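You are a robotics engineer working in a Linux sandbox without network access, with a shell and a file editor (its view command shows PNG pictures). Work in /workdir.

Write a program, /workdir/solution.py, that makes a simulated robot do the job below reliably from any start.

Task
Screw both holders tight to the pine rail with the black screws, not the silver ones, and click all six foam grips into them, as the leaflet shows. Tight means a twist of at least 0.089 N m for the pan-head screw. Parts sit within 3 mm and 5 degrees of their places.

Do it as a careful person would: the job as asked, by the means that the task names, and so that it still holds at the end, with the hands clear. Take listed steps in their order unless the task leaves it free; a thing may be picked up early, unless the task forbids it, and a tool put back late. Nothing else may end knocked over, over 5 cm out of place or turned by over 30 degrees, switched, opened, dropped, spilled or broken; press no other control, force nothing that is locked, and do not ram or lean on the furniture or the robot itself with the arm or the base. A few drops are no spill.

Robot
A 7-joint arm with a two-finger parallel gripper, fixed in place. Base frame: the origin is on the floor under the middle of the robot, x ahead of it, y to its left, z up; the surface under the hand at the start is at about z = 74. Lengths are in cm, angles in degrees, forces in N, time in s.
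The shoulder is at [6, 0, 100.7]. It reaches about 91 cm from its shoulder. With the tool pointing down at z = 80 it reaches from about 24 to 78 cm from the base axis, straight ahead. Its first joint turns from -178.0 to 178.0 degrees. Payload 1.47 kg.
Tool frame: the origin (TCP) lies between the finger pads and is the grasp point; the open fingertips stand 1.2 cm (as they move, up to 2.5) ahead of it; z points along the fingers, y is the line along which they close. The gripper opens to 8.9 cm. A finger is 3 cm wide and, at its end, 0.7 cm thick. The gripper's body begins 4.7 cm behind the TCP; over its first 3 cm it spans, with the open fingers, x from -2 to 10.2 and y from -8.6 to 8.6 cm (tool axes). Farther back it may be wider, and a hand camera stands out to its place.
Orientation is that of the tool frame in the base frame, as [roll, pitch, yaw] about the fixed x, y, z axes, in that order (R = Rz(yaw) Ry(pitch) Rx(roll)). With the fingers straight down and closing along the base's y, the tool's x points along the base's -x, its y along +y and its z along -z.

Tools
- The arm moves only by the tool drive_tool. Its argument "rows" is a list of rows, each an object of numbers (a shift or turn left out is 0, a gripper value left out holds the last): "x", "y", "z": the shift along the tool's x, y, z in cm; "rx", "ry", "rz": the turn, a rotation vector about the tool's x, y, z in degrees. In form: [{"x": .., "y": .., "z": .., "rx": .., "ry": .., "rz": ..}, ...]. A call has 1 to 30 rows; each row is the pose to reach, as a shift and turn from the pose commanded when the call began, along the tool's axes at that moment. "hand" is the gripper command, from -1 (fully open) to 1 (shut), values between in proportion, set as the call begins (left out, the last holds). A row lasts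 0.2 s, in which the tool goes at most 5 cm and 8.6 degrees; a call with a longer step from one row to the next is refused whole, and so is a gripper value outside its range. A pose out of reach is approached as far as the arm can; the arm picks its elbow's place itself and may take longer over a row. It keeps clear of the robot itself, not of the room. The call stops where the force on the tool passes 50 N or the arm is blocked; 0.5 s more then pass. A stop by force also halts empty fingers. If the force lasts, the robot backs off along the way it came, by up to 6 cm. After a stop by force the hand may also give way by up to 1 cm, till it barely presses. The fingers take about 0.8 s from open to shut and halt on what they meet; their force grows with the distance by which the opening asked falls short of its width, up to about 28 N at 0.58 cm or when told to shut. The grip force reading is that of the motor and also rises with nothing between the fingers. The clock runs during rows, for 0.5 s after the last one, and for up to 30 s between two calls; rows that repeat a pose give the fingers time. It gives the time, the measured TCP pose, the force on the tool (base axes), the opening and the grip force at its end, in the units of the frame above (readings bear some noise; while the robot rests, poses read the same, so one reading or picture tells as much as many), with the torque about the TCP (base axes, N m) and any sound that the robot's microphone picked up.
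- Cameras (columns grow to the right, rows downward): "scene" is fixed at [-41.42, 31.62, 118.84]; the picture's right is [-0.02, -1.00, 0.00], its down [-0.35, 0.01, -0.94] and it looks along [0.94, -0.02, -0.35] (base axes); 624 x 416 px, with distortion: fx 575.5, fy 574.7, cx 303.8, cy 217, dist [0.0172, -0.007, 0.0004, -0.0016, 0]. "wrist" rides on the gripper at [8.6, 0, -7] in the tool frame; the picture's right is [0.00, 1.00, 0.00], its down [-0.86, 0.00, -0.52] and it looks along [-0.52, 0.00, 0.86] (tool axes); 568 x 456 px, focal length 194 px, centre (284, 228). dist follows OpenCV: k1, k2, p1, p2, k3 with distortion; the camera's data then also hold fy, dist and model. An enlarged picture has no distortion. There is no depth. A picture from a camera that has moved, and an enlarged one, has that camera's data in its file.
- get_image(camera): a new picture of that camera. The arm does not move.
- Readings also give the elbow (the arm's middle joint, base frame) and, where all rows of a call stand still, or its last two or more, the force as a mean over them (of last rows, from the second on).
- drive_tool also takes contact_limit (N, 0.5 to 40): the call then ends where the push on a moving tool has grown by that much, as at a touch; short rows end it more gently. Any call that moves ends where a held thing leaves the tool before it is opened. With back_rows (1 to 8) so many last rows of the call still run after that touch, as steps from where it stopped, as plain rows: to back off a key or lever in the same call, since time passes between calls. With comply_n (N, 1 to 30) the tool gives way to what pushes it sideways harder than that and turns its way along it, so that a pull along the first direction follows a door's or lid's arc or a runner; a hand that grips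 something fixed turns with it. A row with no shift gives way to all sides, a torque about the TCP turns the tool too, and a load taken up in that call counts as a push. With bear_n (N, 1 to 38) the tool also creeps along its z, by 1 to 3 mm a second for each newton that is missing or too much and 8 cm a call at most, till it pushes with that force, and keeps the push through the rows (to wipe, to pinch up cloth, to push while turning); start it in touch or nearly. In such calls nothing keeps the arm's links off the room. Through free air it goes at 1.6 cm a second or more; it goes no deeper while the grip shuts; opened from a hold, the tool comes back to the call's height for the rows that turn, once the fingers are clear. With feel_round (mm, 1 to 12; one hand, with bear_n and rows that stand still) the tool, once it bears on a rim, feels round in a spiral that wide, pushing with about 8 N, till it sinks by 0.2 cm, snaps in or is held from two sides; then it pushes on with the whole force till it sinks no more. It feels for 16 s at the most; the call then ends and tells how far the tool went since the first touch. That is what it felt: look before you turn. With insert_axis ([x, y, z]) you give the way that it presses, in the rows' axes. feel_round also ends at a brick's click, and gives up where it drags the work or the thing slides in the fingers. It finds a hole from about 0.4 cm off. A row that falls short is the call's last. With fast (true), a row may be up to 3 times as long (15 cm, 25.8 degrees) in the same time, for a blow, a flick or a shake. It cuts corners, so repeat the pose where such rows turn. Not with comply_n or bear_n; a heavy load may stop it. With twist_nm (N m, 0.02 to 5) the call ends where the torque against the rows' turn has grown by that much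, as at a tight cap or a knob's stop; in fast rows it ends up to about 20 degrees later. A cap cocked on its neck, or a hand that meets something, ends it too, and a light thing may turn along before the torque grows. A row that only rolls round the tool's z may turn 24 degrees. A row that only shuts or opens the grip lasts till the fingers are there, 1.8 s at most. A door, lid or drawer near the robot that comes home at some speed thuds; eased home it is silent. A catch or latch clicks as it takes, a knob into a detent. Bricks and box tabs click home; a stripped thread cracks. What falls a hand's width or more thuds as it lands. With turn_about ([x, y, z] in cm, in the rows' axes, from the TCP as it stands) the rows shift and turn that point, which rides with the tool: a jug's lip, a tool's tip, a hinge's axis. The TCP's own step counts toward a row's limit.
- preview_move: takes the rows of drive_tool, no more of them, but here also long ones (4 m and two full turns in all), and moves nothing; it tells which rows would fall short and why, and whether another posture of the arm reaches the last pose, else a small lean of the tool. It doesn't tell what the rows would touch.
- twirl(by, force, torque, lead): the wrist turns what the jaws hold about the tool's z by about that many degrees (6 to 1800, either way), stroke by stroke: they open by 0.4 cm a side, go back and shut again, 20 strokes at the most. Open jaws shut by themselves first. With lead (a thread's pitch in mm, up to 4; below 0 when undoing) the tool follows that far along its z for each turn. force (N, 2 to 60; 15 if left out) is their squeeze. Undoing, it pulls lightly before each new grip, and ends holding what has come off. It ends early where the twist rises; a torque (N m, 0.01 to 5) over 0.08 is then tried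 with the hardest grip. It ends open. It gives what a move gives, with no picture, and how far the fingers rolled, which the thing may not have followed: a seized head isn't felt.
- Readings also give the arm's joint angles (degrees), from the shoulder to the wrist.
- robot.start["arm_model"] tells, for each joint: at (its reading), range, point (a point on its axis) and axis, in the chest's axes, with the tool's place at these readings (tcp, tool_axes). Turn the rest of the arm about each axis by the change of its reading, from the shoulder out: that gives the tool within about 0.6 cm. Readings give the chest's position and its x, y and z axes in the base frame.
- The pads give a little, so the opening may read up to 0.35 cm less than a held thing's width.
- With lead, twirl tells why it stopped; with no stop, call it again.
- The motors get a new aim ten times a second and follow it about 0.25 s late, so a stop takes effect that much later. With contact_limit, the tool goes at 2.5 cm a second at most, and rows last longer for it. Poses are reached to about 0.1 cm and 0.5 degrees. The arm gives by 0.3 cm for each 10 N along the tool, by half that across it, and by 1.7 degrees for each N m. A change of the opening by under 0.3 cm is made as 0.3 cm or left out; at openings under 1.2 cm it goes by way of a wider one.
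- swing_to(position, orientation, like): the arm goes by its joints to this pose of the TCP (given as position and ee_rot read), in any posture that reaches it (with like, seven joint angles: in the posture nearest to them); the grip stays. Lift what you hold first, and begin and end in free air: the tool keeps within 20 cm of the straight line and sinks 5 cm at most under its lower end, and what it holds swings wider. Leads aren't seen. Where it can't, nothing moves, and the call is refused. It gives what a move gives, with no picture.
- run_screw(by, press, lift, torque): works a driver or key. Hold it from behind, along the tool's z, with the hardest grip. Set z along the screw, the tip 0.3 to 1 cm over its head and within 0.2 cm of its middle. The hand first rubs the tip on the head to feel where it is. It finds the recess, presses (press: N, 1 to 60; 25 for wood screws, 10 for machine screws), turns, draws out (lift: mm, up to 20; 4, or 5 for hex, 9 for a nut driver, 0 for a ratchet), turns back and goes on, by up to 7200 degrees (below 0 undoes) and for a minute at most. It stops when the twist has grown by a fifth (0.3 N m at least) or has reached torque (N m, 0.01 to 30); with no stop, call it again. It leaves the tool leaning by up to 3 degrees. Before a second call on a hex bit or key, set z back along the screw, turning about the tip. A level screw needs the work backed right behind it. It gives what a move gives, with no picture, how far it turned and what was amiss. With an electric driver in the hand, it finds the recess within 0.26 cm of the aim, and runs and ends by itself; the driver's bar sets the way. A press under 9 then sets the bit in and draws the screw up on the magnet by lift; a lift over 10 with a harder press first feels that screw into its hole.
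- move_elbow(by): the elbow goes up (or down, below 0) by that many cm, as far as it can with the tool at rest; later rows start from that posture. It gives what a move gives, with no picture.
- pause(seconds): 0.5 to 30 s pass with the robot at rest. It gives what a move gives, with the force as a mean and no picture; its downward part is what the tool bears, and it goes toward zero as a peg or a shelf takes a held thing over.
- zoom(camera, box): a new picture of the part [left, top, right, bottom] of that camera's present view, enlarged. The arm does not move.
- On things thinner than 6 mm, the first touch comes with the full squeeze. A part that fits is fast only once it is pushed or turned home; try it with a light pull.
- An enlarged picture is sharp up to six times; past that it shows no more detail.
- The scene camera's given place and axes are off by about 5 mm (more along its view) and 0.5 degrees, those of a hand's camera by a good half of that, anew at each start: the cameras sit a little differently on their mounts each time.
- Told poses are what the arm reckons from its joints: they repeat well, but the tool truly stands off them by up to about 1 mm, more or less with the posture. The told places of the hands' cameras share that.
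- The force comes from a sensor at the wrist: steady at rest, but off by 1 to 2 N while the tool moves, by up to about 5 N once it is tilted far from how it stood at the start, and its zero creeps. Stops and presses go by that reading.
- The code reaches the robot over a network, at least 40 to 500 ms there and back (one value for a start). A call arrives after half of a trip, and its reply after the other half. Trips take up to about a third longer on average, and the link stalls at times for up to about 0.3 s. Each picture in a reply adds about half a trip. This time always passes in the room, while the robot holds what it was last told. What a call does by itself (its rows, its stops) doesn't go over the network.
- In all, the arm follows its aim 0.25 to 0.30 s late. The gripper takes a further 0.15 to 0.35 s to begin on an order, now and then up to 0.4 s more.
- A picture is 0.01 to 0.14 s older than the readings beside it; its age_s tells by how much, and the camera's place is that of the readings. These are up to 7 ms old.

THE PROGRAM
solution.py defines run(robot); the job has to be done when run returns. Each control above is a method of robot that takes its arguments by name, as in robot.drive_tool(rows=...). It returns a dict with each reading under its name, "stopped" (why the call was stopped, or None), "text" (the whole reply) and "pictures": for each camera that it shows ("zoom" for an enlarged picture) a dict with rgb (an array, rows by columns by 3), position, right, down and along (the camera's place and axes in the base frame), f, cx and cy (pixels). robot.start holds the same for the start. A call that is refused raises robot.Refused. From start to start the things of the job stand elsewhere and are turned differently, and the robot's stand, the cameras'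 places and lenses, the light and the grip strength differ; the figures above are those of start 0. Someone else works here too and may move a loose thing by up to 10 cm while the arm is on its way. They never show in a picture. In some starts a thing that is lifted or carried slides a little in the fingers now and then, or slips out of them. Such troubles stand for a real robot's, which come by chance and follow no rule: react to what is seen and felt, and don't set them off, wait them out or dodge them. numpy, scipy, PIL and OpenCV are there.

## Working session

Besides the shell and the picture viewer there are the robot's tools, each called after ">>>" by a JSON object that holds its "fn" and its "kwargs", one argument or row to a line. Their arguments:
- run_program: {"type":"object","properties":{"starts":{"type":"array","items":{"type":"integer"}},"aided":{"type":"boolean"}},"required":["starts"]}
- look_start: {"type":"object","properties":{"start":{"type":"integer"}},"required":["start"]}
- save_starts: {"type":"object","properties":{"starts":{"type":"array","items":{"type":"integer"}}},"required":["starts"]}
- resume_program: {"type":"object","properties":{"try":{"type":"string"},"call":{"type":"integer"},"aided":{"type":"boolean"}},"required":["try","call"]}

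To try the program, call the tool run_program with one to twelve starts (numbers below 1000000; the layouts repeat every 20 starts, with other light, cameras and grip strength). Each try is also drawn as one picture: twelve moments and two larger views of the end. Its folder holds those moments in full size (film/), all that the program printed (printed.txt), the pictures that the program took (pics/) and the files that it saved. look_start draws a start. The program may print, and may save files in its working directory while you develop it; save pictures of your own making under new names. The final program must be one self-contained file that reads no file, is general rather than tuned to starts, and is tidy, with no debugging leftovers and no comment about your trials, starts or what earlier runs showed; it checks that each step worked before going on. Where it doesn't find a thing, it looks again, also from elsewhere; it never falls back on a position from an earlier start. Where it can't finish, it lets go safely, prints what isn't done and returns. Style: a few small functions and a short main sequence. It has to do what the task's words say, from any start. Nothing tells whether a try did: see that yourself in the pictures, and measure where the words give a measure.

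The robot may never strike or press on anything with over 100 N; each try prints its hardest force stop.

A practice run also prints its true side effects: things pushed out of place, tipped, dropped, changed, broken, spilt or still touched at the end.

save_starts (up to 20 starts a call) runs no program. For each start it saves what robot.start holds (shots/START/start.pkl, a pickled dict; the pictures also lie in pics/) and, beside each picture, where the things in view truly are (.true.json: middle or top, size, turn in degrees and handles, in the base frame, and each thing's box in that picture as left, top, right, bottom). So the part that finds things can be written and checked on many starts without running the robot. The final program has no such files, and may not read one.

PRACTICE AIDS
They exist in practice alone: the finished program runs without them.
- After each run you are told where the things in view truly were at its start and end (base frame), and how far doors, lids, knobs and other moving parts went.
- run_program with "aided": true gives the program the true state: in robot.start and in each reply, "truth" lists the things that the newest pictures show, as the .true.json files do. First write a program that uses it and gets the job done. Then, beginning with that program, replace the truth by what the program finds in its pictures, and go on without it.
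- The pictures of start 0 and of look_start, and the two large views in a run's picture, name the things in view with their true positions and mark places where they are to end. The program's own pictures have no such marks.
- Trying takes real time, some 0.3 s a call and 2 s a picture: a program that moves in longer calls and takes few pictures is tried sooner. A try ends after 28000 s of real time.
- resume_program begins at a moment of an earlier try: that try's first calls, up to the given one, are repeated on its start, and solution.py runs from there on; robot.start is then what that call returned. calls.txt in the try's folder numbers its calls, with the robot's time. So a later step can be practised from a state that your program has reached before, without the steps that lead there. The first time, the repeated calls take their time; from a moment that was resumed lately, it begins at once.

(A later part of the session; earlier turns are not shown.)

```bash
cd /workdir && cat src/h_handling.py src/i_job.py
```

```text
# ---------------------------------------------------------------- handling

LEAST_SQUEEZE = 0.7  # N


def nearest(bench, kind, place):
    parts = [part for part in bench.loose if type(part) is kind]
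    if not parts:
        raise Trouble(f'no loose {kind.name} is in sight')
    return min(parts, key=lambda part: gap(part.pose, place))


def lower(arm, goal, force=3.0, beyond=0.0):
    """Come straight down to a pose, gently. Returns how far above it the hand has stopped."""
    for height, step in ((0.5, 0.4), (-beyond, 0.08)):
        if arm.pose[2, 3] > goal[2, 3] + height + 0.1 and arm.move(raised(goal, height), step=step, contact_limit=force):
            break
    return arm.pose[2, 3] - goal[2, 3]


def hovers(arm, space, part, pose):
    """Poses above a grasp from which nothing hides the part."""
    eye = apply(pose @ inverse(arm.camera.tool), arm.camera.eye)
    heights = part.hover + np.array([0, 2, 5, 9])
    return [raised(pose, height) for height in heights if space.in_sight(apply(part.pose, part.middle), eye + height * Z)]


def grip_part(arm, part, width, firmness=1.0):
    """Shut the fingers on a hard part. Squeeze a soft one a little; while it jitters in them, anew and harder."""
    arm.grip(width - firmness * part.squash if part.squash else 0)
    if arm.stopped and firmness < 1:
        arm.grip(width + 1)
        grip_part(arm, part, width, firmness + 0.15)


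def single_out(arm, screw, opening):
    """While the fingers have closed on two screws side by side, edge toward the head of the one and try again."""
    way = heading(facing(arm.pose))
    for _ in range(8):
        if arm.width < 1.15:
            return
        arm.grip(opening)
        arm.move(shift(np.copysign(0.25, way @ axis(screw.pose, Z)) * way) @ arm.pose, contact_limit=3)
        arm.grip(0)


def pick(bench, part, grasp, width, opening, firmness=1.0):
    """Take a part, the tool at `grasp` in the part's frame, after a last look from just above."""
    arm, planned = bench.arm, part.pose
    arm.grip(opening)
    bench.travel(*hovers(arm, bench.space(opening, part), part, planned @ grasp))
    if not bench.fit(part, [arm.look(apply(planned, part.middle), part.radius)], [planned], part.lying, 0.5, 0.22):
        raise Trouble(f'a {part.name} has been moved')
    arm.move(raised(part.pose @ grasp, part.hover - 0.3), step=1.5)
    above = lower(arm, part.pose @ grasp, 2.5, 0.15 * isinstance(part, Screw))
    DEBUG('lowered', above)
    if above > 0.65:
        bench.balked.append(planned @ grasp)
        raise Trouble(f'the fingers met something beside a {part.name}')
    grip_part(arm, part, width, firmness)
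    if isinstance(part, Screw) and width < 1:
        single_out(arm, part, opening)
    off = origin(inverse(part.pose @ grasp) @ arm.pose) * (1, 0, 1)
    bench.held, bench.grasp, bench.span = part, grasp @ shift(off), width
    check_grip(bench)
    arm.move(raised(arm.pose, 8 if isinstance(part, Driver) else 2), step=0.7)
    check_grip(bench)


def ways_down(bench, part, grasp):
    """Poses, at or just over its usual rest, in which a part held at `grasp` leaves the hand clear of the bench top."""
    space = Space(bench.arm.chain, [([BENCH_TOP], np.eye(4))], 4)
    rests = [getattr(part, 'on_its_side', part.rests[0]) @ spin for spin in part.spins]
    steep = [rest for rest in rests if (rest @ grasp)[2, 2] + abs((rest @ grasp)[2, 1]) / 2 < -0.45]
    return [raised(rest, max(-space.room(rest @ grasp), 0)) for rest in steep if space.room(rest @ grasp) > -1.2]


def take(bench, part):
    """Take a part in the plainest way that has room, keeps it in sight and, if may be, lets it be laid down as usual."""
    arm, spaces = bench.arm, {}

    def cost(way):
        return way[0] + abs(wrap(facing(way[1]) - yaw_of(origin(way[1]) - arm.chain.points[0]))) / 150

    ways = sorted(part.grasps(bench.floor(part)), key=cost)
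    ways = [way for way in ways if not any(np.allclose(way[1], pose, atol=0.2) for pose in bench.balked)]
    with bench.trusting(part, 0.1):
        for spare, anyhow, (_, pose, width, opening) in itertools.product((0, -0.2, -0.5), (False, True), ways):
            space = spaces[opening] = spaces.get(opening) or bench.space(opening, part)
            grasp = inverse(part.pose) @ pose
            if space.allows(pose, spare, 8) and (anyhow or ways_down(bench, part, grasp)):
                if bench.plan(bench.space(opening), hovers(arm, space, part, pose)):
                    DEBUG('take', part.name, _, spare, anyhow, width, opening, axis(inverse(bench.rail) @ pose, Z))
                    return pick(bench, part, grasp, width, opening)
        raise Trouble(f'there is no room to take a {part.name}')


def check_grip(bench):
    if abs(bench.arm.width - bench.span) > 0.5 + bench.held.squash or bench.arm.squeeze < LEAST_SQUEEZE:
        raise Trouble(f'the {bench.held.name} is not in the fingers as it should be')


def look_in_hand(bench, least=0.4, slips=(0,)):
    """See how the held part sits in the fingers now, after it may have slid down by one of the `slips`."""
    arm, part = bench.arm, bench.held
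    check_grip(bench)
    part.pose = arm.pose @ inverse(bench.grasp)
    view = arm.look(apply(part.pose, part.middle), part.radius)
    guesses = [raised(part.pose, -slip) for slip in slips]
    if not any(bench.fit(part, [view], guesses, part.gripped, reach, least) for reach in (0.6, 2)):
        raise Trouble(f'the {part.name} has shifted in the fingers')
    bench.grasp = inverse(part.pose) @ arm.pose


def carry(bench, places, offset):
    """Bring the held part to an offset (in the rail's axes) from the first of the places that has room; return that."""
    space = bench.space(bench.span + 0.6, load=False)
    places = [place for headroom in (15, 9, 3) for place in places if space.allows(place @ bench.grasp, -0.1, headroom)]
    goals = [shift(axis(bench.rail, offset)) @ place @ bench.grasp for place in places]
    goal = bench.travel(*goals)
    return next(place for place, other in zip(places, goals) if other is goal)


def handy(bench, places):
    """The places, sorted by how little the wrist has to turn to bring the held part there."""
    def spin(place):
        joints = bench.arm.chain.posture(place @ bench.grasp)
        return 999 if joints is None else abs(joints - bench.arm.joints).max()
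    return sorted(places, key=spin)


def release(bench, play=1.0):
    arm, part = bench.arm, bench.held
    part.pose = arm.pose @ inverse(bench.grasp)
    arm.grip(bench.span + play)
    if arm.squeeze > 2:
        arm.grip(arm.width + 1.5)
    bench.held = None
    arm.move(raised(arm.pose, part.hover + 1), step=1)


def resting_places(bench, points):
    """Poses for the held part at these points: first those where its fitting grasp has room, last those as it is held."""
    part = bench.held
    spots = [bench.rail @ level(point, yaw) for point in points for yaw in (180, 0, 200, -20, 220, -40, 165, 15, 270, 90)]
    rests = ways_down(bench, part, bench.grasp)
    if rests and hasattr(part, 'fitting'):
        empty = bench.space(part.fitting[1], *(other for other in bench.loose if isinstance(other, Holder)), load=False)
        hand = raised(part.rests[0] @ part.fitting[0], 1.2)
        yield from (spot @ rest for spot in spots if empty.allows(spot @ hand, 1) for rest in rests)
    yield from (spot @ rest for spot in spots for rest in rests)
    held = turn(turn_of(bench.arm.pose @ inverse(bench.grasp)))
    lowest = min(apply(held, cloud(part.shape))[:, 2].min(), apply(held @ bench.grasp, cloud(hand_shape(1)))[:, 2].min())
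    yield from (spot @ raised(held, -lowest) for spot in spots)


def lay_out(bench, near):
    """Lay the held part on a free spot before the rail."""
    space = bench.space(bench.span + 1)
    points = sorted(itertools.product(range(-28, 25, 4), (-14, -18, -11, -22), (0,)),
                    key=lambda point: norm(apply(bench.rail, point) - origin(near)) + 10 * abs(point[1] + 14))
    points = [point for point in points if norm(apply(bench.rail, point) - origin(bench.held.pose)) > 3.5]
    free = (place for place in resting_places(bench, points) if space.allows(raised(place @ bench.grasp, 1.5), 1))
    place = carry(bench, list(itertools.islice(free, 8)), 3 * Z)
    lower(bench.arm, place @ bench.grasp, 2.0, 0.1)
    release(bench)


def gather(bench, part, spot):
    """Pinch up a part that lies astray about a dark spot. Returns False if what is there holds fast."""
    arm, bench.held = bench.arm, None
    height = 1.5 * part.radius
    for clearance in (0.25, 0.15, 0.05):
        bench.back_out()
        arm.grip(2.4 * part.radius)
        over = bench.travel(*(spot @ hand_at(height * Z, yaw, 0, fingertip(0) * Z) for yaw in (0, 180)))
        lower(arm, raised(over, clearance - height))
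        if arm.grip(0) > 0.15:
            grasp = inverse(spot @ part.rests[0]) @ arm.pose
            if arm.move(raised(arm.pose, 0.6), step=0.06, contact_limit=3.5):
                arm.grip(2.4 * part.radius)
                return False
            bench.held, bench.grasp, bench.span = part, grasp, arm.width + part.squash / 2
            break
    return True


def gather_from_ledge(bench, screw):
    """If a screw lies on the jig's dark ledge, where it has no clear outline, pinch it up along that ledge."""
    x, y, z = apply(inverse(bench.rail) @ screw.pose, screw.middle)
    if abs(bench.floor(screw) - bench.rail[2, 3] - LEDGE) < 0.1 and z > LEDGE:
        spot = level((25.8 * np.sign(x), y, LEDGE), 0) if abs(y) < 4.45 else level((x, 6.25 * np.sign(y), LEDGE), 90)
        with bench.trusting(screw, 0.25):
            gather(bench, screw, bench.rail @ spot)
            raise Trouble('a screw seems to have fallen on the jig')


def sweep_off_jig(bench, screw):
    """If a screw lies against the jig's low edge, set one finger on that edge and draw it away. Returns whether it did."""
    arm, (x, y, z) = bench.arm, origin(inverse(bench.rail) @ screw.pose)
    if not (abs(x) < 17.3 and 6.5 < abs(y) < 7.7 and 0.35 < z < 0.7):
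        return False
    arm.grip(2)
    space, side = bench.space(2, screw), np.sign(y)
    edge = bench.rail @ shift((x, y - 0.65 * side, 0.75)) @ turn(90 * (1 + side) * Z)
    hands = [edge @ turn(roll * X) @ hand_at(-Y, yaw, 0, fingertip(2) * Z) for roll in (11, 0) for yaw in (0, 180)]
    over = bench.travel(*(raised(hand, 2) for hand in hands if space.allows(hand, -0.3)))
    lower(arm, raised(over, -2), 1.5, 0.2)
    arm.move(shift(axis(edge, -2.2 * Y)) @ arm.pose, step=0.15, contact_limit=8)
    arm.move(raised(arm.pose, 3), step=1)
    screw.pose = shift(axis(edge, -1.3 * Y)) @ screw.pose
    return True


def take_for_fitting(bench, kind, place):
    """Take a screw or a foam grip from behind; lay it out anew till the hand has room for that."""
    part = nearest(bench, kind, place)
    grasp, opening = part.fitting
    if kind is Screw:
        gather_from_ledge(bench, part)
    for _ in range(5):
        known = bench.inspect(part)
        x, y, _ = apply(inverse(bench.rail), origin(part.pose))
        space = bench.space(opening, part)
        for spin in part.spins if known and abs(x) < 30 and y < -8 else ():
            if space.allows(raised(part.pose @ spin @ grasp, 0.5), 0.3):
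                return pick(bench, part, spin @ grasp, part.holds[0].width, opening, 0.58)  # squashed foam would wedge
        if not (kind is Screw and sweep_off_jig(bench, part)):
            take(bench, part)
            lay_out(bench, place)
    raise Trouble(f'a {part.name} does not stay as it is laid')


# ---------------------------------------------------------------- the job

TIGHT = 0.089  # N m
MOST_LEAN = 53  # of the fingers to the screwdriver; with more, its tip leaves the picture
HIGHEST_HOLD = 19.7  # above its tip; held higher, it is about to slip out


def look_over(bench):
    """Find the rail and the loose things; where one is missing, look again from elsewhere."""
    if not bench.arm.mount.any():
        bench.find_rail()
    for aside in (0, 4, -4):
        bench.survey(aside)
        if len(bench.loose + bench.fitted) == Driver.count + Holder.count + Foam.count + Screw.count:
            return


def clear_jig(bench):
    """Fetch the screws that lie too close to the rail to be reached once the holders are on."""
    for part in bench.loose:
        if isinstance(part, Screw) and (abs(origin(inverse(bench.rail) @ part.pose)) < (31, 9, 9)).all():
            bench.inspect(part)
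            take(bench, part)
            lay_out(bench, part.pose)


def count_as_fitted(bench, part, pose):
    part.pose = pose
    bench.loose.remove(part)
    bench.fitted.append(part)


def fitted_at(bench, place):
    return next((part for part in bench.fitted if gap(part.pose, place) < 2), None)


def count_as_loose(bench, part):
    bench.fitted.remove(part)
    bench.loose.append(part)


def recess_of(bench, number):
    """The place of the left (0) or right (1) holder."""
    return bench.rail @ shift((HOLDER_AT[number], 0, SEAT))


def on_holder(bench, number, x, height):
    """An upright pose on a holder, `x` to the right of its middle."""
    pose = fitted_at(bench, recess_of(bench, number)).pose
    return pose @ SQUARE[int(axis(pose, X) @ axis(bench.rail, X) < 0)] @ shift((x, 0, height))


def sight_holder(bench, number, place):
    """The rail has play in its jig: see where a holder is now, and return where a place on it has gone."""
    holder = fitted_at(bench, recess_of(bench, number))
    before = holder.pose
    if not bench.fit(holder, [bench.arm.look(origin(place), 7)], [before], holder.seated, 0.5):
        if not any(part.driven and gap(part.pose, before) < 11 for part in bench.fitted):
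            count_as_loose(bench, holder)
        raise Trouble('a holder is not where it was seated')
    return holder.pose @ inverse(before) @ place


def feel_home(bench, place, hover, slacks, stride):
    """Lower the held part into its place; while it stops short by over a (growing) slack, try again on a spiral."""
    arm = bench.arm
    for count in range(16):
        aim = shift(stride * np.sqrt(count) * heading(137.5 * count)) @ place @ bench.grasp
        arm.move(raised(aim, hover), step=0.5, rest=1)
        check_grip(bench)
        above = lower(arm, aim, 2.5, 0.2)
        DEBUG('home', count, origin(inverse(place) @ arm.pose @ inverse(bench.grasp))[:2], above)
        if above < np.interp(count, (0, 5), slacks):
            return check_grip(bench)
        arm.move(raised(aim, hover), step=0.5)
        if arm.squeeze < 5:
            grip_part(arm, bench.held, bench.span)
    raise Trouble(f'the {bench.held.name} does not sink into its place')


def set_in_recess(bench, recess):
    """Put the held holder into a recess, aiming by the pilot hole on the camera's side."""
    arm = bench.arm
    place = carry(bench, handy(bench, [recess @ half for half in SQUARE[:2]]), (0, -3.6, 1.3))
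    look_in_hand(bench, 0.7)
    hole = max((place @ shift(x * X) for x in HOLE_AT), key=lambda hole: origin(hole) @ axis(arm.pose, X))
< truncated lines 320-349 >
...yaw()))
    raise Trouble('a holder does not lie flat in its recess')


def facing_holder(bench, point, x, twists):
    """Upright poses at the end `x` of a holder, the fingers pointing at it or, by a twist, away from the robot."""
    away = yaw_of(axis(bench.rail, Y)) - yaw_of(axis(bench.grasp, Z))
    return [level(point, away + np.sign(x) * (90 - twist)) for twist in twists]


def gather_screw(bench, screw, number, x):
    return gather(bench, screw, on_holder(bench, number, x + 0.3 * np.sign(x), TAB))


def find_head(bench, place):
    """How far the head of a standing screw is from its place, or None if it is not seen there."""
    off, match = slide_outline(bench.arm.look(origin(place), 2), SCREW_HEAD, place, 0.3, 0)
    DEBUG('slide', bench, SCREW_HEAD, place, off, match)
    return off if match > 0.18 else None


def bed_in(arm, free):
    """Feel on down to the bottom of a hole, giving way to its sides."""
    for _ in range(6):
        push = arm.force - free
        DEBUG('bed', _, arm.pose[2, 3], push)
        if push[2] > 1 and norm(push[:2]) < 1.2:
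            break
        arm.move(shift([*(0.03 * push[:2]), -0.1 * (push[2] <= 1)]) @ arm.pose, rest=3)


def stand_screw(bench, place):
    """Let the held screw down into its hole, let go of it gently and see that it stands."""
    arm = bench.arm
    arm.move(raised(place @ bench.grasp, 1.3), step=1, rest=3)
    free = arm.force
    feel_home(bench, place, 0.9, (0.16, 0.3), 0.085)
    bed_in(arm, free)
    arm.grip(bench.span + 0.4)
    release(bench)
    for _ in range(2):
        if find_head(bench, place) is not None:
            return
        arm.move(raised(arm.pose, 2.5), rest=1)
    raise Trouble('a screw does not stand upright in its hole')


def start_screw(bench, number, x):
    """Stand a screw in its hole, unless one is there."""
    seat_holder(bench, number)
    head = on_holder(bench, number, x, SCREW_TIP)
    if fitted_at(bench, head):
        return
    take_for_fitting(bench, Screw, head)
    screw, between_holders = bench.held, x * HOLDER_AT[number] < 0
    places = facing_holder(bench, origin(head), x, range(18 * between_holders, 61, 6))
    place = carry(bench, places, (0, -7.5, 1.3))
    look_in_hand(bench)
    place = sight_holder(bench, number, place)
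    try:
        stand_screw(bench, place)
    except Trouble:
        if bench.held and bench.arm.width > 0.15 or gather_screw(bench, screw, number, x):
            raise
    count_as_fitted(bench, screw, place)


def sight_driver(bench, sign, tone):
    """See how the screwdriver sits in the fingers: by its handle, then by its tip. Returns whether the tip was seen."""
    arm, upright = bench.arm, bench.arrival @ inverse(bench.grasp)
    look_in_hand(bench, 0.5, (0, 0.8, 1.6, 2.4))
    arm.move(upright @ bench.grasp, rest=1)
    pose = arm.pose @ inverse(bench.grasp)
    off, match = slide_outline(arm.look(origin(pose), 3), BIT, pose, 1.8, sign, tone)
    DEBUG('slide', bench, BIT, pose, off, match)
    if match > 0.5:
        lever = origin(pose) - origin(arm.pose)
        tilt = turn(np.degrees(np.cross(lever, off) / (lever @ lever)))
        bench.grasp = inverse(shift(origin(pose) + off) @ tilt @ shift(-origin(pose)) @ pose) @ arm.pose
    return match > 0.5


def bring_driver(bench, number, x):
    """Bring the screwdriver near a hole, and return its pose in the head of a screw that stands there."""
    arm = bench.arm
    if bench.held and (bench.grasp[2, 2] > -np.cos(np.radians(MOST_LEAN)) or bench.grasp[2, 3] > HIGHEST_HOLD):
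        put_driver_back(bench)
    if not bench.held:
        driver = nearest(bench, Driver, bench.stand)
        bench.inspect(driver)
        bench.stand = level([*driver.pose[:2, 3], bench.stand[2, 3]], driver.yaw())
        take(bench, driver)
    places = facing_holder(bench, origin(on_holder(bench, number, x, SCREW_TIP)), x, (70, 80, 60, 90, 50))
    place = carry(bench, places, (-4 * np.sign(x), -4.5, 5))  # there the tip shows against the holder's dark side
    if not sight_driver(bench, -1, View.lightness):
        raise Trouble('the tip of the screwdriver is not in sight')
    aside = 2.8 * heading(facing(arm.pose) + 30 * np.sign(x))  # there the bit does not hide the head
    arm.move(shift(aside + 1.4 * Z) @ place @ bench.grasp, step=1.5, rest=1)
    return sight_holder(bench, number, place)


def press(arm, free, sound, force, depth, give):
    """Press down harder and harder, giving way sideways, till a sound is heard or the force or the depth is reached."""
    lowest, before = arm.pose[2, 3] - depth, arm.heard[sound]
    for _ in range(16):
        push = arm.force - free
        DEBUG('pressing', _, arm.pose[2, 3] - lowest - depth, push, arm.torque)
        if arm.heard[sound] > before or push[2] > force or arm.pose[2, 3] < lowest:
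            break
        arm.move(shift([*(give * push[:2]), -0.3]) @ arm.pose, step=0.11, rest=8)


def ease(bench, height, force, torque):
    """Slide the screwdriver's tip up or down to a height, giving way to whatever adds to the wrist's force and torque."""
    arm = bench.arm
    for count in range(40):
        tip, push = arm.pose @ inverse(bench.grasp), arm.force - force
        twist = (arm.torque - torque - np.cross(origin(tip) - origin(arm.pose), push) / 100)[2]
        way = height - tip[2, 3]
        drag = -np.sign(way) * push[2]
        DEBUG('ease', way, push, twist)
        if abs(way) < 0.2:
            return
        free = drag < -2 or drag < 1.5 and abs(twist) < 0.1
        step = np.clip(way, -0.5, 0.3) if free else 0.12 * np.sign(way * (3 - drag))
        back = np.clip(6 * twist, -2, 2) + (-1) ** count * (drag > 1.5)
        arm.move(shift([*np.clip(0.05 * push[:2], -0.15, 0.15), step]) @ tip @ turn(back * Z) @ bench.grasp, rest=3)
        check_grip(bench)
    raise Trouble('the bit sticks')


def run_in(bench, place):
    """Set the bit into a screw and press. Returns whether the clutch has clicked with the head down on the holder."""
    arm, aim, clicks = bench.arm, place @ bench.grasp, bench.arm.heard['click']
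    for _ in range(4):
        arm.move(raised(aim, 1), step=0.7, rest=3)
        force, torque = arm.force, arm.torque
        above = lower(arm, aim, 2, 0.4)
        DEBUG('touch', above, origin(inverse(place) @ arm.pose @ inverse(bench.grasp)))
        if gap(arm.pose @ inverse(bench.grasp), raised(place, above)) < 0.13:
            break
    press(arm, force, 'click', 20, 2 + above, 0.015)
    DEBUG('press', arm.pose[2, 3] - aim[2, 3], arm.force - force, arm.torque[2] - torque[2])
    tight = arm.heard['click'] > clicks and arm.pose[2, 3] < aim[2, 3] - 0.85 and arm.torque[2] - torque[2] > TIGHT
    ease(bench, place[2, 3], force, torque)
    arm.move(raised(arm.pose, 2), step=1)
    return tight


def drive_screw(bench, number, x):
    """Drive a screw tight. One that has fallen over, or does not take, is picked off to be stood up anew."""
    start_screw(bench, number, x)
    screw = fitted_at(bench, on_holder(bench, number, x, SCREW_TIP))
    for _ in range(3):
        place = bring_driver(bench, number, x)
        off = find_head(bench, place)
        if off is None and not screw.driven:
            break
        screw.driven = True
        if run_in(bench, place if off is None else shift(off) @ place):
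            return
        DEBUG('!! not tight')
    put_driver_back(bench)
    screw.driven = not gather_screw(bench, screw, number, x)
    if not screw.driven:
        count_as_loose(bench, screw)
    raise Trouble('a screw is not tight')


def stands(bench):
    """Where the screwdriver may go back: where it stood or, if its block has been moved, at a hole seen near there."""
    yield bench.stand
    top, views = raised(bench.stand, BLOCK_TOP), []
    for side in (6, -6):
        offsets = [(0, side * part, -back) for part in (1, 0.3) for back in (19, 23, 15)]
        bench.travel(*(bench.stand @ bench.grasp @ shift(offset) for offset in offsets))
        views.append(bench.arm.look(origin(top), 15))
    for socket, _ in search(views, (top, 12, 12), Socket, [])[:6]:
        x, _, z = apply(inverse(bench.leaflet), origin(socket.pose))
        if abs(x) > 22 or z > 2:
            yield raised(socket.pose, -BLOCK_TOP)


def approach_socket(bench, stand):
    """Bring the screwdriver beside a socket. Returns its pose there, turned and tilted as far as the arm's reach needs."""
    space = bench.space()
    for tilt, yaw, side in itertools.product(range(8), (0, 8, -8, 16, -16), (2, -2)):
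        pose = stand @ turn(yaw * Z) @ turn(-tilt * axis(bench.grasp, Y))
        over = raised(pose @ bench.grasp, 7.5)
        joints = space.posture(over @ shift((0, side, -3)))
        if joints is not None and bench.arm.chain.solve(over, joints) is not None:
            bench.travel(over @ shift((0, side, -3)))
            return pose
    return None


def find_socket(bench):
    """Look for the socket of the screwdriver's block, and return the pose in which the screwdriver is to go into it."""
    for stand in stands(bench):
        pose = approach_socket(bench, stand)
        if pose is not None:
            off, match = slide_outline(bench.arm.look(apply(stand, BLOCK_TOP * Z), 2.5), SOCKET, stand, 1, 1)
            DEBUG('socket', off, match, turn_of(inverse(stand) @ pose))
            if match > 0.52:
                bench.stand = shift(off) @ stand
                return shift(off) @ pose
    raise Trouble('the block of the screwdriver is not in sight')


def put_driver_back(bench):
    arm = bench.arm
    if bench.held:
        place = find_socket(bench)
        sight_driver(bench, 1, View.woodiness)
        arm.move(raised(place @ bench.grasp, 8), step=1, rest=3)
        force, torque = arm.force, arm.torque
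        feel_home(bench, raised(place, 5.2), 1.8, (0.3, 0.55), 0.25)
        ease(bench, place[2, 3] + 2.5, force, torque)
        lower(arm, place @ bench.grasp, 4, 0.2)
        release(bench, 2)


def drop_foam(bench, number, x):
    """Set a foam grip's foot into its pocket, well in the middle, and let it slide down."""
    entry = on_holder(bench, number, x, HOLDER_TOP + 0.8)
    take_for_fitting(bench, Foam, entry)
    foam = bench.held
    bench.snaps[number, x] = bench.arm.heard['snap']
    entry = sight_holder(bench, number, carry(bench, handy(bench, [entry @ half for half in SQUARE[:2]]), 2.5 * Z))
    DEBUG('inhand', bench, entry)
    feel_home(bench, entry, 1.8, (0.6, 0.65), 0.1)
    bench.arm.centre(entry @ bench.grasp)
    DEBUG('entry', origin(inverse(entry) @ bench.arm.pose @ inverse(bench.grasp)), bench.arm.width, bench.arm.squeeze)
    release(bench)
    bench.loose.remove(foam)


def click_foam(bench, number, x):
    """Press what is in a pocket home with the shut fingers. Returns how far it stood above its place, and the force used."""
    arm, top = bench.arm, on_holder(bench, number, x, FOAM_TOP)
    arm.grip(0)
    hands = (turn(lean * Y) @ hand_at(0 * Z, yaw, 0, fingertip(0) * Z) for lean in (0, -8, 8, -16, 16) for yaw in (90, -90))
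    touch = raised(bench.travel(*(raised(top, 4) @ hand for hand in hands)), -4)
    free, snaps = arm.rest(), arm.heard['snap']
    above = lower(arm, touch, 4, 0.8)
    DEBUG('top', above)
    if -0.6 < above < 1.5 and arm.heard['snap'] == snaps:
        press(arm, free, 'snap', 36, 1 + above, 0.035)
    force = arm.force[2] - free[2]
    arm.move(raised(touch, 4), step=1, rest=1)
    DEBUG('foam', bench, raised(top, -2.1))
    return above, force


def fit_foam(bench, number, x):
    """Fill a pocket, unless a foam grip has gone into it in an earlier go, and press till it has snapped."""
    heard, top = bench.arm.heard, on_holder(bench, number, x, FOAM_TOP)
    if (number, x) not in bench.snaps or click_foam(bench, number, x)[0] < -0.6:
        drop_foam(bench, number, x)
    for _ in range(4):
        above, bench.efforts[number, x] = click_foam(bench, number, x)
        if above < -0.6:
            raise Trouble('a foam grip has missed its pocket')
        if heard['snap'] > bench.snaps[number, x]:
            return bench.fitted.append(Foam(raised(top, -2.1)))
    if above > 0.8:
        gather(bench, Foam(top), raised(top, 0.2))
    raise Trouble('a foam grip has not clicked')


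def secure_foams(bench):
    """Listen whether all foam grips stay in; while one has popped out, press them again, the stiffest first."""
    arm = bench.arm
    for _ in range(4):
        bench.travel(bench.rail @ HOME)
        arm.rest(24 if arm.heard['pop'] else 5)
        snaps = arm.heard['snap']
        if snaps - arm.heard['pop'] >= Foam.count:
            return
        for slot in sorted(bench.efforts, key=bench.efforts.get, reverse=True):
            if arm.heard['snap'] == snaps:
                click_foam(bench, *slot)
    raise Trouble('a foam grip pops out again')


def empty_hand(bench):
    """Feel whether the fingers still hold something, and if so put it down."""
    arm, part = bench.arm, bench.held
    arm.rest(1)
    if part and arm.width > 0.15 and arm.squeeze > LEAST_SQUEEZE:
        put_driver_back(bench) if isinstance(part, Driver) else lay_out(bench, arm.pose)
    bench.held = None


def withdraw(bench):
    """Put down what the fingers still hold, on the bench if nowhere else, and take the hand away."""
    with contextlib.suppress(Trouble):
        empty_hand(bench)
    if bench.held:
        bench.back_out()
        lay_out(bench, bench.arm.pose)
    if bench.rail is not None:
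        bench.travel(bench.rail @ HOME)


def let_go(bench):
    """Set the held part down gently on whatever is under it."""
    lower(bench.arm, raised(bench.arm.pose, BENCH_HEIGHT - bench.arm.pose[2, 3]))
    release(bench)


def attempt(bench, step, *details):
    """Do a step; after trouble, empty the hand, see where everything lies now and try again."""
    for tries in range(12):
        try:
            if tries:
                bench.back_out()
            if tries and step not in (look_over, withdraw):
                empty_hand(bench)
                look_over(bench)
            step(bench, *details)
            return True
        except (Trouble, bench.arm.robot.Refused) as trouble:
            print(f'Trouble: {trouble}.')
    return False


def run(robot):
    bench = Bench(Arm(robot))
    holes, slots = (list(itertools.product((0, 1), places)) for places in (HOLE_AT, SLOT_AT))
    steps = [(look_over,), (clear_jig,), (seat_holder, 0), (seat_holder, 1)]
    steps += [(step, *hole) for step in (start_screw, drive_screw) for hole in holes] + [(put_driver_back,)]
    steps += [(fit_foam, *slot) for slot in slots] + [(secure_foams,)]
    while steps and attempt(bench, *steps[0]):
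        DEBUG('stage', bench, steps[0][0].__name__, *steps[0][1:])
        steps.pop(0)
    if not attempt(bench, withdraw) and bench.held:
        let_go(bench)
    for step, *details in steps:
        print('Not done:', step.__name__.replace('_', ' '), *details)
```

```bash
cd /workdir && cat src/f_kinds.py src/g_bench.py
```

```text
# ---------------------------------------------------------------- the things of the job

# How a thing shows from above: low in `tone` by `contrast` at all `heights`, in a stencil of `frames` at one of the `yaws`.
Looks = namedtuple('Looks', 'tone contrast heights step frames yaws match')
# Where the fingers may close on a thing, along which axis, how wide it is there, and how awkward that is.
Hold = namedtuple('Hold', 'point across width cost')
SQUARE = [turn(angle * Z) for angle in (0, 180, 90, 270)]


class Thing:
    """A thing, where it was last seen.

    `rests` are its poses on a level surface, in a frame under its middle, the usual one first; `spins` leave it the same.
    `loose`, `lying` and `gripped` tell how far its pose may be off (see fit_outline) when it is seen from afar, from
    close by and in the fingers.
    """
    rests, spins, middle, tone = [np.eye(4)], SQUARE[:2], np.zeros(3), staticmethod(View.woodiness)
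    depth, hover, squash = 1.5, 3.5, 0.0
    leans, twists, slides = (0, 15, -15, 30, -30, 42, -38, 52, 60), (0, -15, 15, -30, 30, -42, 42), (0, -1.1, 1.1)
    yaws, asides, tilts = (0, 180), (0,), (25 * X, -25 * X, 25 * Y, -25 * Y)

    def __init__(self, pose):
        self.pose, self.driven = pose, False

    def yaw(self):
        return yaw_of(axis(self.pose @ inverse(self.rests[0]), X))

    def guesses(self, floor, tilts=(0 * X,)):
        """How it may lie on a surface at this height; with `tilts`, propped up on an edge."""
        point = [*apply(self.pose, self.middle)[:2], floor]
        return [level(point, self.yaw() + yaw) @ shift((0, aside, norm(tilt) / 60)) @ turn(tilt) @ rest
                for yaw, aside, tilt, rest in itertools.product(self.yaws, self.asides, tilts, self.rests)]

    def has_its_colour(self, views):
        return True

    def orient(self, views):
        """Settle what the outline leaves open; False if the views do not tell."""
        return True

    def fit(self, views, guess, slack, reach, others):
        return fit_outline(views, self.shape, guess, np.array(slack), reach, self.tone, others)

    def grasps(self, floor):
        """Ways to take it where it lies: their cost, the tool's pose, the width and the opening."""
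        for hold, side in itertools.product(self.holds, (-90, 90)):
            point, across = apply(self.pose, hold.point), axis(self.pose, hold.across)
            for lean, twist, slide in itertools.product(self.leans, self.twists, self.slides):
                pose = hand_at(point, yaw_of(across) + side + twist, lean, (slide, 0, self.depth))
                lift = max(floor + 0.4 - apply(pose, [(-1.2, 0, 2.2), (1.2, 0, 2.2)])[:, 2].min(), 0)
                cost = hold.cost + abs(lean) / 20 + abs(twist) / 8 + abs(slide) / 2 + lift
                if abs(across[2]) < 0.7 and lift < 2.3 - self.depth:
                    for play in (1.6, 0.7):
                        yield cost - play, raised(pose, lift), hold.width, hold.width + play + abs(twist) / 20


class Leaflet(Thing):
    name, count, shape, rests = 'leaflet', 1, SHEET, [SHEET_LEAN]
    looks = Looks(View.paper_edges, 0.25, (0,), 0.4, ((21, 0.5, 1), (22, 0.6, 0)), range(-90, 90), 0.5)


class Driver(Thing):
    name, count, shape, rests = 'screwdriver', 1, DRIVER, [shift(DRIVER_REST * Z)]
    looks = Looks(View.dullness, 0.4, (12.6, 22.4), 0.25, ((2.2, 2.2, 1), (3, 3, -0.5)), range(-42, 43, 6), 0.25)
    middle, radius, hover, tone = 16 * Z, 9, 7, staticmethod(View.dullness)
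    loose, lying, gripped = (1, 1, .01, .3, .3, 8), (.03, .1, .1, 0, 0, 0), (.5, .02, .5, .3, 3, 0)
    spins, on_its_side = SQUARE, shift((-13, 0, 2.6)) @ turn(90 * Y)

    def guesses(self, floor, tilts=()):
        return [self.pose]

    def fit(self, views, guess, slack, reach, others):
        about = shift(self.middle)
        pose, share = fit_outline(views, [HANDLE[0] - self.middle], guess @ about, np.array(slack), reach, self.tone)
        return pose @ inverse(about), share

    def grasps(self, floor):
        for spin, lean in itertools.product(self.spins, (-46, -52)):
            pose = self.pose @ spin @ hand_at(17.5 * Z, 0, lean, (0, 0, 0.7))
            yield abs(wrap(yaw_of(axis(pose, Z)) - yaw_of(origin(pose)))) / 10 - lean / 10, pose, 4.1, 6.2


class Socket(Thing):
    looks = Looks(View.specks, 0.35, (0,), 0.1, ((0.4, 0.4, 1), (0.7, 0.7, 0), (2, 2, -1)), (0,), 0.1)


class Holder(Thing):
    name, count, shape, middle, radius = 'holder', 2, HOLDER, 1.5 * Z, 12
    rests, tilts = [np.eye(4), shift((0, 1.5, 1.7)) @ turn(90 * X)], (20 * X, -20 * X, 12 * Y, -12 * Y)
    looks = Looks(View.woodiness, 0.6, (0.2,), 0.3,
                  ((10.3, 1.6, 1), (10.6, 1.9, 0), (11.6, 2.9, -0.6)), range(0, 180, 2), 0.4)
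    loose, lying, gripped = (1, 1, .01, .1, .1, 4), (.5, .5, 0, 0, 0, 2), (.5, .01, .02, .1, .3, .3)
    set_down, seated = (.3, .3, .3, 2, 2, 1), (.15, .15, 0, 0, 0, .1)
    holds = [Hold((x, 0, 4.6), *way) for way in ((Y, 3.4, 0), (X, 2.9, 5)) for x in (-2.6, 2.6)]
    twists, slides = (0,), (0,)


class Foam(Thing):
    name, count, shape, radius = 'foam grip', 6, FOAM, 3.6
    rests = [shift(1.3 * Z) @ turn(90 * Y), shift(1.4 * Z) @ turn(90 * Y) @ turn(90 * Z), shift(2.1 * Z)]
    yaws = (0, 45, 90, 135, 180)
    looks = Looks(View.woodiness, 0.45, (0.3, 2.4), 0.2,
                  ((2, 1.3, 1), (2.3, 1.6, 0), (3, 2.3, -0.7)), range(0, 180, 6), 0.35)
    loose, lying, gripped = (1, 1, .05, .5, .5, 15), (.5, .5, .02, 0, 0, 8), (.15, .05, .3, .5, 3, .5)
    holds, squash = [Hold((0, 0, 0), *way) for way in ((Y, 2.8, 0), (X, 2.6, 0), (Z, 4.2, 1.5))], 0.8
    # The grasp from behind that leaves its foot free, with the opening for it.
    fitting = inverse(rests[0]) @ hand_at((0.9, 0, 0.1), 180, 62, (-1.5, 0, 2.5)), 4.2

    def orient(self, views):
        poses = [self.pose @ quarter @ turn(half * X) for quarter in SQUARE[::2] for half in (0, 180)]
        DEBUG('notch', np.array([notch_match(views, pose) for pose in poses]))
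        best = max(poses, key=lambda pose: notch_match(views, pose))
        if notch_match(views, best) > 0.25:
            self.pose = best
        return self.pose is best


class Screw(Thing):
    name, count, shape, radius = 'screw', 4, SCREW, 2.2
    rests = [shift((0.6, 0, 0.47)) @ turn(81 * Y), shift(0.2 * Z) @ turn(180 * Y), shift(SCREW_TIP * Z)]
    looks = Looks(View.specks, 0.35, (0.35,), 0.125,
                  ((0.9, 0.25, 1), (1.3, 0.6, 0), (1.8, 0.9, -1)), range(0, 180, 15), 0.25)
    yaws, asides, tilts = range(0, 360, 60), (0, -0.45, 0.45), (-21 * Y, 31 * Y)
    spins, middle, depth, hover = SQUARE, -0.6 * Z, 2.13, 1.6
    loose, lying, gripped = (.5, .5, .05, .5, .5, 20), (.5, .5, .01, 0, 0, 15), (.02, .03, .25, 3, 1.5, 0)
    holds = [Hold(0 * Z, Y, 0.9, 0), Hold(-1.1 * Z, Y, 0.6, 4), Hold(-1.1 * Z, X, 0.6, 4), Hold(-0.8 * Z, Z, 2, 3)]
    fitting = inverse(rests[0]) @ hand_at(origin(rests[0]), 180, 62, (-1.13, 0, 2.13)), 2.4

    def has_its_colour(self, views):
        """Whether its shank is black, and not silver."""
        shank = apply(self.pose, [np.linspace(0 * Z, -1.5 * Z)])
        return any(np.median(sample(view.grey(), view.pixels(shank))) < 0.4 * np.percentile(view.grey(), 90)
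                   for view in views)

    def orient(self, views):
        shank = axis(self.pose, Z)
        self.pose = level(origin(self.pose), yaw_of(shank)) @ turn(np.degrees(np.arccos(np.clip(shank[2], -1, 1))) * Y)
        return True


def search(views, area, kind, known, **changes):
    """What the views seem to show of this kind on an area (its pose and half sizes), with how well it matches."""
    looks = kind.looks._replace(**changes)
    points = np.float32(grid(*area, looks.step))
    total = count = np.zeros(points.shape[:2])
    for view in views:
        shown, tone = view.clear(known), looks.tone(view)
        layers = [view.pixels(points + height * Z) for height in looks.heights]
        seen = np.min([sample(shown, pixels) for pixels in layers], 0)
        tones = np.max([sample(tone, pixels) for pixels in layers], 0)
        if seen.any():
            total = total + seen * np.clip((np.percentile(tones[seen > 0], 65) - tones) / looks.contrast, 0, 1)
            count = count + seen
    plan = np.float32(total / np.maximum(count, 1))
    scores = np.array([cv2.filter2D(plan, -1, stencil(yaw, looks.step, looks.frames), borderType=cv2.BORDER_CONSTANT)
                       for yaw in looks.yaws])
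    best, found = scores.max(0), []
    while best.max() > looks.match:
        row, column = np.unravel_index(best.argmax(), best.shape)
        spot = level(points[row, column], yaw_of(axis(area[0], X)) + looks.yaws[scores[:, row, column].argmax()])
        found.append((kind(spot @ kind.rests[0]), best.max()))
        length, width, _ = looks.frames[0]
        best[(abs(apply(inverse(spot), points)[..., :2]) < (length + width + .6, 1.5 * width + .6)).all(2)] = 0
    return found


# ---------------------------------------------------------------- the bench

ASKEW = (1, 1, 0.5, 15, 15, 15)


class Bench:
    """What is known of the workplace, and how the arm gets round it and looks at it."""

    def __init__(self, arm):
        self.arm, self.rail = arm, None
        self.leaflet = self.stand = self.arrival = None
        self.held = self.grasp = self.span = None
        self.loose, self.fitted = [], []
        self.doubts, self.balked = [], []  # where a part has given trouble, and the grasps that the fingers did not reach
        self.snaps, self.efforts = {}, {}  # for each pocket: the snaps heard before it was filled, and the force it took

    def things(self, *without):
        things = [(RAIL + STATION, self.rail), (SHEET, self.rail @ NEXT_LEAFLET @ SHEET_LEAN)]
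        things += [(UNSEEN, self.rail)] if self.stand is None else [(SHEET, self.leaflet), (TOOL_BLOCK, self.stand)]
        return things + [(part.shape, part.pose) for part in self.loose + self.fitted if part not in (self.held, *without)]

    def space(self, width=None, *without, load=True):
        things = self.things(*without) + [(JIG + [BENCH_TOP], self.rail)]
        points = apply(inverse(self.grasp), cloud(self.held.shape)) if self.held and load else np.zeros((0, 3))
        return Space(self.arm.chain, things, width or self.arm.width, points)

    def plan(self, space, goals):
        """The first of the goals that can be reached, its posture, and the routes there: direct, or else by way of HOME."""
        arm, home = self.arm, self.rail @ HOME
        for stops, first, goal in itertools.product(([], [home]), (arm.joints, arm.chain.posture(arm.pose)), goals):
            poses = [arm.pose, *stops, goal]
            postures = [first] + [space.posture(pose) for pose in poses[1:]]
            if all(joints is not None for joints in postures):
                routes = [space.route(*leg) for leg in zip(poses, postures, poses[1:], postures[1:])]
                if all(routes):
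                    return goal, postures[-1], routes
        return None

    def travel(self, *goals):
        """Go round all things to the first of the goals that is free, and return it."""
        arm, space = self.arm, self.space()
        arm.bend_elbow()
        plan = self.plan(space, goals)
        if not plan:
            raise Trouble('the hand finds no free way')
        goal, joints, routes = plan
        self.arrival, wary = None, {'contact_limit': 6} if self.held else {}
        for route in routes:
            for leg, options in ((route[:1], {}), (route[1:-1], {}), (route[-1:], wary)):
                stopped = (len(leg) > 1 or norm(leg[0] - arm.pose) > 0.1) and arm.move(*leg, step=3.5, rest=1, **options)
                if stopped:
                    raise Trouble(stopped)
        if not self.held and abs(arm.joints - joints).max() > 12 and space.room(goal) > 2.5:
            arm.swing(goal, joints)
        DEBUG('travel', arm, goal, joints)
        self.arrival = goal
        return goal

    def back_out(self):
        """Leave a tight place: go up, and over to where the last journey ended; each time a little higher."""
        arm = self.arm
        arrival = arm.pose if self.arrival is None else self.arrival
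        self.arrival = raised(arrival, max(2, arm.pose[2, 3] - arrival[2, 3]))
        arm.move(raised(arm.pose, self.arrival[2, 3] - arm.pose[2, 3]), self.arrival, step=1.5)

    def find_rail(self):
        arm = self.arm
        shoulder, height = arm.chain.points[0] * (1, 1, 0), BENCH_HEIGHT + 38
        arm.move(raised(arm.pose, max(height - arm.pose[2, 3], 0)))
        for yaw in yaw_of(origin(arm.pose) - shoulder) + np.array([-10, -45, 25, -80, 60, -25]):
            pose = hand_at(shoulder + 45 * heading(yaw) + height * Z, yaw, 15)
            arm.swing(pose, arm.chain.posture(pose))
            rail, match = find_jig(arm.look())
            if match > 0.45:
                arm.move(rail @ hand_at((0, -8, 35), 90, 15), rest=1)
                self.rail, match = find_jig(arm.look())
                if match > 0.45 and self.calibrate():
                    return
        raise Trouble('the rail is not in sight')

    def calibrate(self):
        """Find the camera's true mount and the rail's exact place, from its holes seen from several sides."""
        sights, space = [], self.space()
        for point, yaw, lean, numbers in SIGHTINGS:
            pose = self.rail @ hand_at(point, yaw, lean)
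            if space.allows(pose):
                self.travel(pose)
                for hole in (HOLES[number] for number in numbers):
                    view = self.arm.look(apply(self.rail, hole), 2.5)
                    off, match = slide_outline(view, PILOT_HOLE, self.rail @ shift(hole), 1.6, 1)
                    sights += [(hole, view, view.pixels(apply(self.rail, hole) + off))] * int(match > 0.6)
                if len(sights) < 3:
                    return False

        def misses(values):
            rail = self.rail @ level(values[6:9], values[9])
            return np.concatenate([values[:6] * 0.02, values[8:9] * 0.5] + [
                (View(view.picture, values[:6], view.tool, view.width).pixels(apply(rail, hole)) - pixel)
                * norm(apply(rail, hole) - view.eye) / view.f for hole, view, pixel in sights])

        best = least_squares(misses, np.zeros(10), loss='soft_l1', f_scale=0.02)
        DEBUG('calibrated', len(sights), best.x, abs(best.fun).max())
        if len(sights) < 9 or np.median(abs(best.fun)) > 0.04:
            return False
        self.arm.mount, self.rail = best.x[:6], self.rail @ level(best.x[6:9], best.x[9])
        return True

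    def viewpoints(self, point, distance, yaws=()):
        """Tool poses that show a point well clear of the fingers, from as nearly above as may be."""
        bearing = yaw_of(point - self.arm.chain.points[0])
        return [hand_at(point, yaw, lean, (8.6 - 0.19 * far, 0, 0.98 * far - 7))
                for lean in (11, 22, 33, 44, 55) for far in (distance, distance + 6, distance + 14)
                for yaw in (*yaws, bearing, bearing - 35, bearing + 35)]

    def find(self, kind, views, known):
        """The likeliest things of a kind that are still to be fitted: on the bench or, if dropped, on the rail or jig."""
        fixed = [(RAIL + STATION[:2] + JIG[kind is Screw:], self.rail), (SHEET, self.rail @ NEXT_LEAFLET @ SHEET_LEAN)]
        seen = search(views, (self.rail @ shift((-3.5, 5.5, 0)), 54.5, 32.2), kind, known + fixed)
        if self.stand is not None:
            holes = [(SCREW_HEAD, self.rail @ shift(hole)) for hole in HOLES]
            seen += search(views, (raised(self.rail, RAIL_TOP), 24, 4.45), kind, known + holes)
            for end in (-22.6, 22.6) if kind is Screw else ():
                ledge = self.rail @ shift((end, 0, LEDGE)), 3.6, 6.5
                seen += search(views, ledge, kind, known + [(RAIL, self.rail)], tone=View.grey_specks, match=0.37)
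        seen.sort(key=lambda found: sum(doubt for pose, doubt in self.doubts if gap(found[0].pose, pose) < 1.5) - found[1])
        DEBUG('scores', kind.name, np.array([score for _, score in seen[:kind.count + 2]]))
        return [part for part, _ in seen[:kind.count - sum(type(part) is kind for part in self.fitted)]]

    def survey(self, aside=0):
        """Look over the whole bench and list the loose things on it."""
        views, wide = [], []
        for x, y in [(x, -13) for x in (36, 17, -2, -22, -43)] + [(x, 12) for x in (-43, -22, -2, 17, 36)]:
            point = apply(self.rail, (x + aside, y + aside, 0))
            self.travel(*self.viewpoints(point, 41))
            views.append(self.arm.look(point, 21))
            wide += [self.arm.look(point, 60)] if x > 0 else []
        known, found = [(part.shape, part.pose) for part in self.fitted], {}
        for kind in (Leaflet, Driver, Holder, Foam, Screw):
            found[kind] = self.find(kind, views + wide * (kind is Driver), known)
            known += [(kind.shape + TOOL_BLOCK * (kind is Driver), part.pose) for part in found[kind]]
        DEBUG('survey', self, found, views + wide)
        if self.stand is None:
            if not (found[Leaflet] and found[Driver]):
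                raise Trouble('the leaflet or the screwdriver is not in sight')
            self.leaflet, self.stand = found[Leaflet][0].pose, found[Driver][0].pose
        self.loose = found[Driver] + found[Holder] + found[Foam] + found[Screw]

    def fit(self, part, views, guesses, slack, reach, least=0.4):
        """Bring a part's pose up to date from the views. Returns the share of its outline seen, or 0 if under `least`."""
        others = self.things(part)[2:] + [(RAIL, self.rail)] * int(part.pose[2, 3] < BENCH_HEIGHT + 3)
        if self.held not in (None, part):
            others.append((self.held.shape, self.arm.pose @ inverse(self.grasp)))
        pose, share = max((part.fit(views, guess, slack, reach, others) for guess in guesses), key=lambda fit: fit[1])
        DEBUG('fit', self, part, pose, share, views)
        if share < least:
            return 0
        part.pose = pose
        return share

    def two_views(self, part):
        """Close views of a part from its two sides."""
        point, space, views, yaw = apply(part.pose, part.middle), self.space(), [], facing(self.arm.pose)
        yaw += wrap(part.yaw() - yaw, 180)
        poses = self.viewpoints(point, 17 + part.radius, (yaw, yaw + 180))
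        pairs = ([pose @ shift(side * Y) for side in (-base, base)] for base in (10, 4) for pose in poses)
        for pose in next((pair for pair in pairs if all(space.allows(pose, 1, 2) for pose in pair)), []):
            self.travel(pose)
            views.append(self.arm.look(point, part.radius + 0.5))
        if not views:
            raise Trouble(f'there is no room to look at a {part.name}')
        return views

    def floor(self, part):
        """The height of the bench, the jig or the rail under a part."""
        point = apply(inverse(self.rail) @ part.pose, part.middle)
        tops = [piece[-1, 2] for piece in JIG + RAIL if (abs(point - piece.mean(0)) < np.ptp(piece, axis=0) / 2)[:2].all()]
        return self.rail[2, 3] + max(tops, default=0)

    @contextlib.contextmanager
    def trusting(self, part, doubt):
        """After trouble with a part, what is seen at its place counts for less."""
        self.doubts.append((part.pose, doubt))
        yield
        self.doubts.pop()

    def inspect(self, part):
        """Look closely at a loose part. Returns whether it is seen to lie flat in the usual way, and which way round."""
        with self.trusting(part, 0.25):
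            views, floor, reach = self.two_views(part), self.floor(part), min(0.2 * part.radius, 1.5)
            flat = self.fit(part, views, part.guesses(floor), part.loose, reach, 0.2)
            askew = flat < 0.7 and self.fit(part, views, part.guesses(floor, part.tilts), ASKEW, reach, 1.25 * flat)
            if max(flat, askew) < 0.4 or not part.has_its_colour(views):
                raise Trouble(f'a {part.name} is not where it was seen')
        return part.orient(views) and not askew and abs(part.pose[2, 2] - part.rests[0][2, 2]) < 0.1
```

```bash
cd /workdir && for s in 151 152; do echo == $s; ls runs/144_start$s | head -30 | tr '\n' ' '; grep -n -i "trouble\|!!\|stage" runs/144_start$s/log.txt | cut -c1-170 | tail -32; done
```

```text
== 151
calls.txt film film.png fit0081_0.jpg fit0081_0.pkl fit0081_1.jpg fit0081_1.pkl fit0085_0.jpg fit0085_0.pkl fit0104_0.jpg fit0104_0.pkl fit0104_1.jpg fit0104_1.pkl fit0107_0.jpg fit0107_0.pkl fit0162_0.jpg fit0162_0.pkl fit0162_1.jpg fit0162_1.pkl fit0166_0.jpg fit0166_0.pkl fit0174_0.jpg fit0174_0.pkl fit0186_0.jpg fit0186_0.pkl fit0186_1.jpg fit0186_1.pkl fit0192_0.jpg fit0192_0.pkl fit0192_1.jpg 120:STAGE drive_screw 0 9.3 call 482 time 648.7 cpu 33
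121:STAGE drive_screw 1 -9.3 call 482 time 648.7 cpu 33
122:STAGE drive_screw 1 9.3 call 482 time 648.7 cpu 33
123:STAGE put_driver_back call 482 time 648.7 cpu 33
133:!! drop foam grip 521 [-16.  -3.  16.]
134:Trouble: the held thing left the tool.
148:!! drop foam grip 584 [ -2. -13.   5.]
149:Trouble: the held thing left the tool.
174:STAGE fit_foam 0 -5.2 call 689 time 982.0 cpu 47
191:STAGE fit_foam 0 0.0 call 740 time 1077.9 cpu 49
196:!! drop foam grip 758 [ -4. -13.  18.]
198:Trouble: the held thing left the tool.
226:STAGE fit_foam 0 5.2 call 863 time 1272.8 cpu 57
231:!! drop foam grip 878 [ -9. -20.  17.]
233:Trouble: the held thing left the tool.
246:!! drop foam grip 942 [ -4. -17.  15.]
248:Trouble: the held thing left the tool.
268:STAGE fit_foam 1 -5.2 call 1018 time 1505.8 cpu 68
288:STAGE fit_foam 1 0.0 call 1077 time 1617.1 cpu 70
294:!! drop foam grip 1094 [-4. -7. 14.]
296:Trouble: the held thing left the tool.
305:Trouble: a foam grip is not where it was seen.
314:Trouble: a foam grip is not where it was seen.
323:Trouble: a foam grip is not where it was seen.
332:Trouble: a foam grip is not where it was seen.
341:Trouble: a foam grip is not where it was seen.
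350:Trouble: a foam grip is not where it was seen.
359:Trouble: a foam grip is not where it was seen.
368:Trouble: a foam grip is not where it was seen.
377:Trouble: a foam grip is not where it was seen.
386:Trouble: a foam grip is not where it was seen.
395:Trouble: a foam grip is not where it was seen.
== 152
calls.txt film film.png fit0087_0.jpg fit0087_0.pkl fit0087_1.jpg fit0087_1.pkl fit0090_0.jpg fit0090_0.pkl fit0137_0.jpg fit0137_0.pkl fit0137_1.jpg fit0137_1.pkl fit0140_0.jpg fit0140_0.pkl fit0193_0.jpg fit0193_0.pkl fit0193_1.jpg fit0193_1.pkl fit0197_0.jpg fit0197_0.pkl fit0240_0.jpg fit0240_0.pkl fit0240_1.jpg fit0240_1.pkl fit0243_0.jpg fit0243_0.pkl fit0290_0.jpg fit0290_0.pkl fit0290_1.jpg 8:STAGE look_over call 78 time 101.7 cpu 6
9:STAGE clear_jig call 78 time 101.7 cpu 6
14:Trouble: the fingers met something beside a holder.
26:!! drop holder 147 [-11.  -8.   5.]
27:Trouble: the held thing left the tool.
38:Trouble: a holder has been moved.
49:Trouble: a holder has been moved.
60:Trouble: a holder has been moved.
69:Trouble: a holder is not where it was seen.
82:Trouble: the fingers met something beside a holder.
94:Trouble: the fingers met something beside a holder.
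106:Trouble: the fingers met something beside a holder.
118:Trouble: the fingers met something beside a holder.
129:Trouble: a holder has been moved.
141:Trouble: the fingers met something beside a holder.
```

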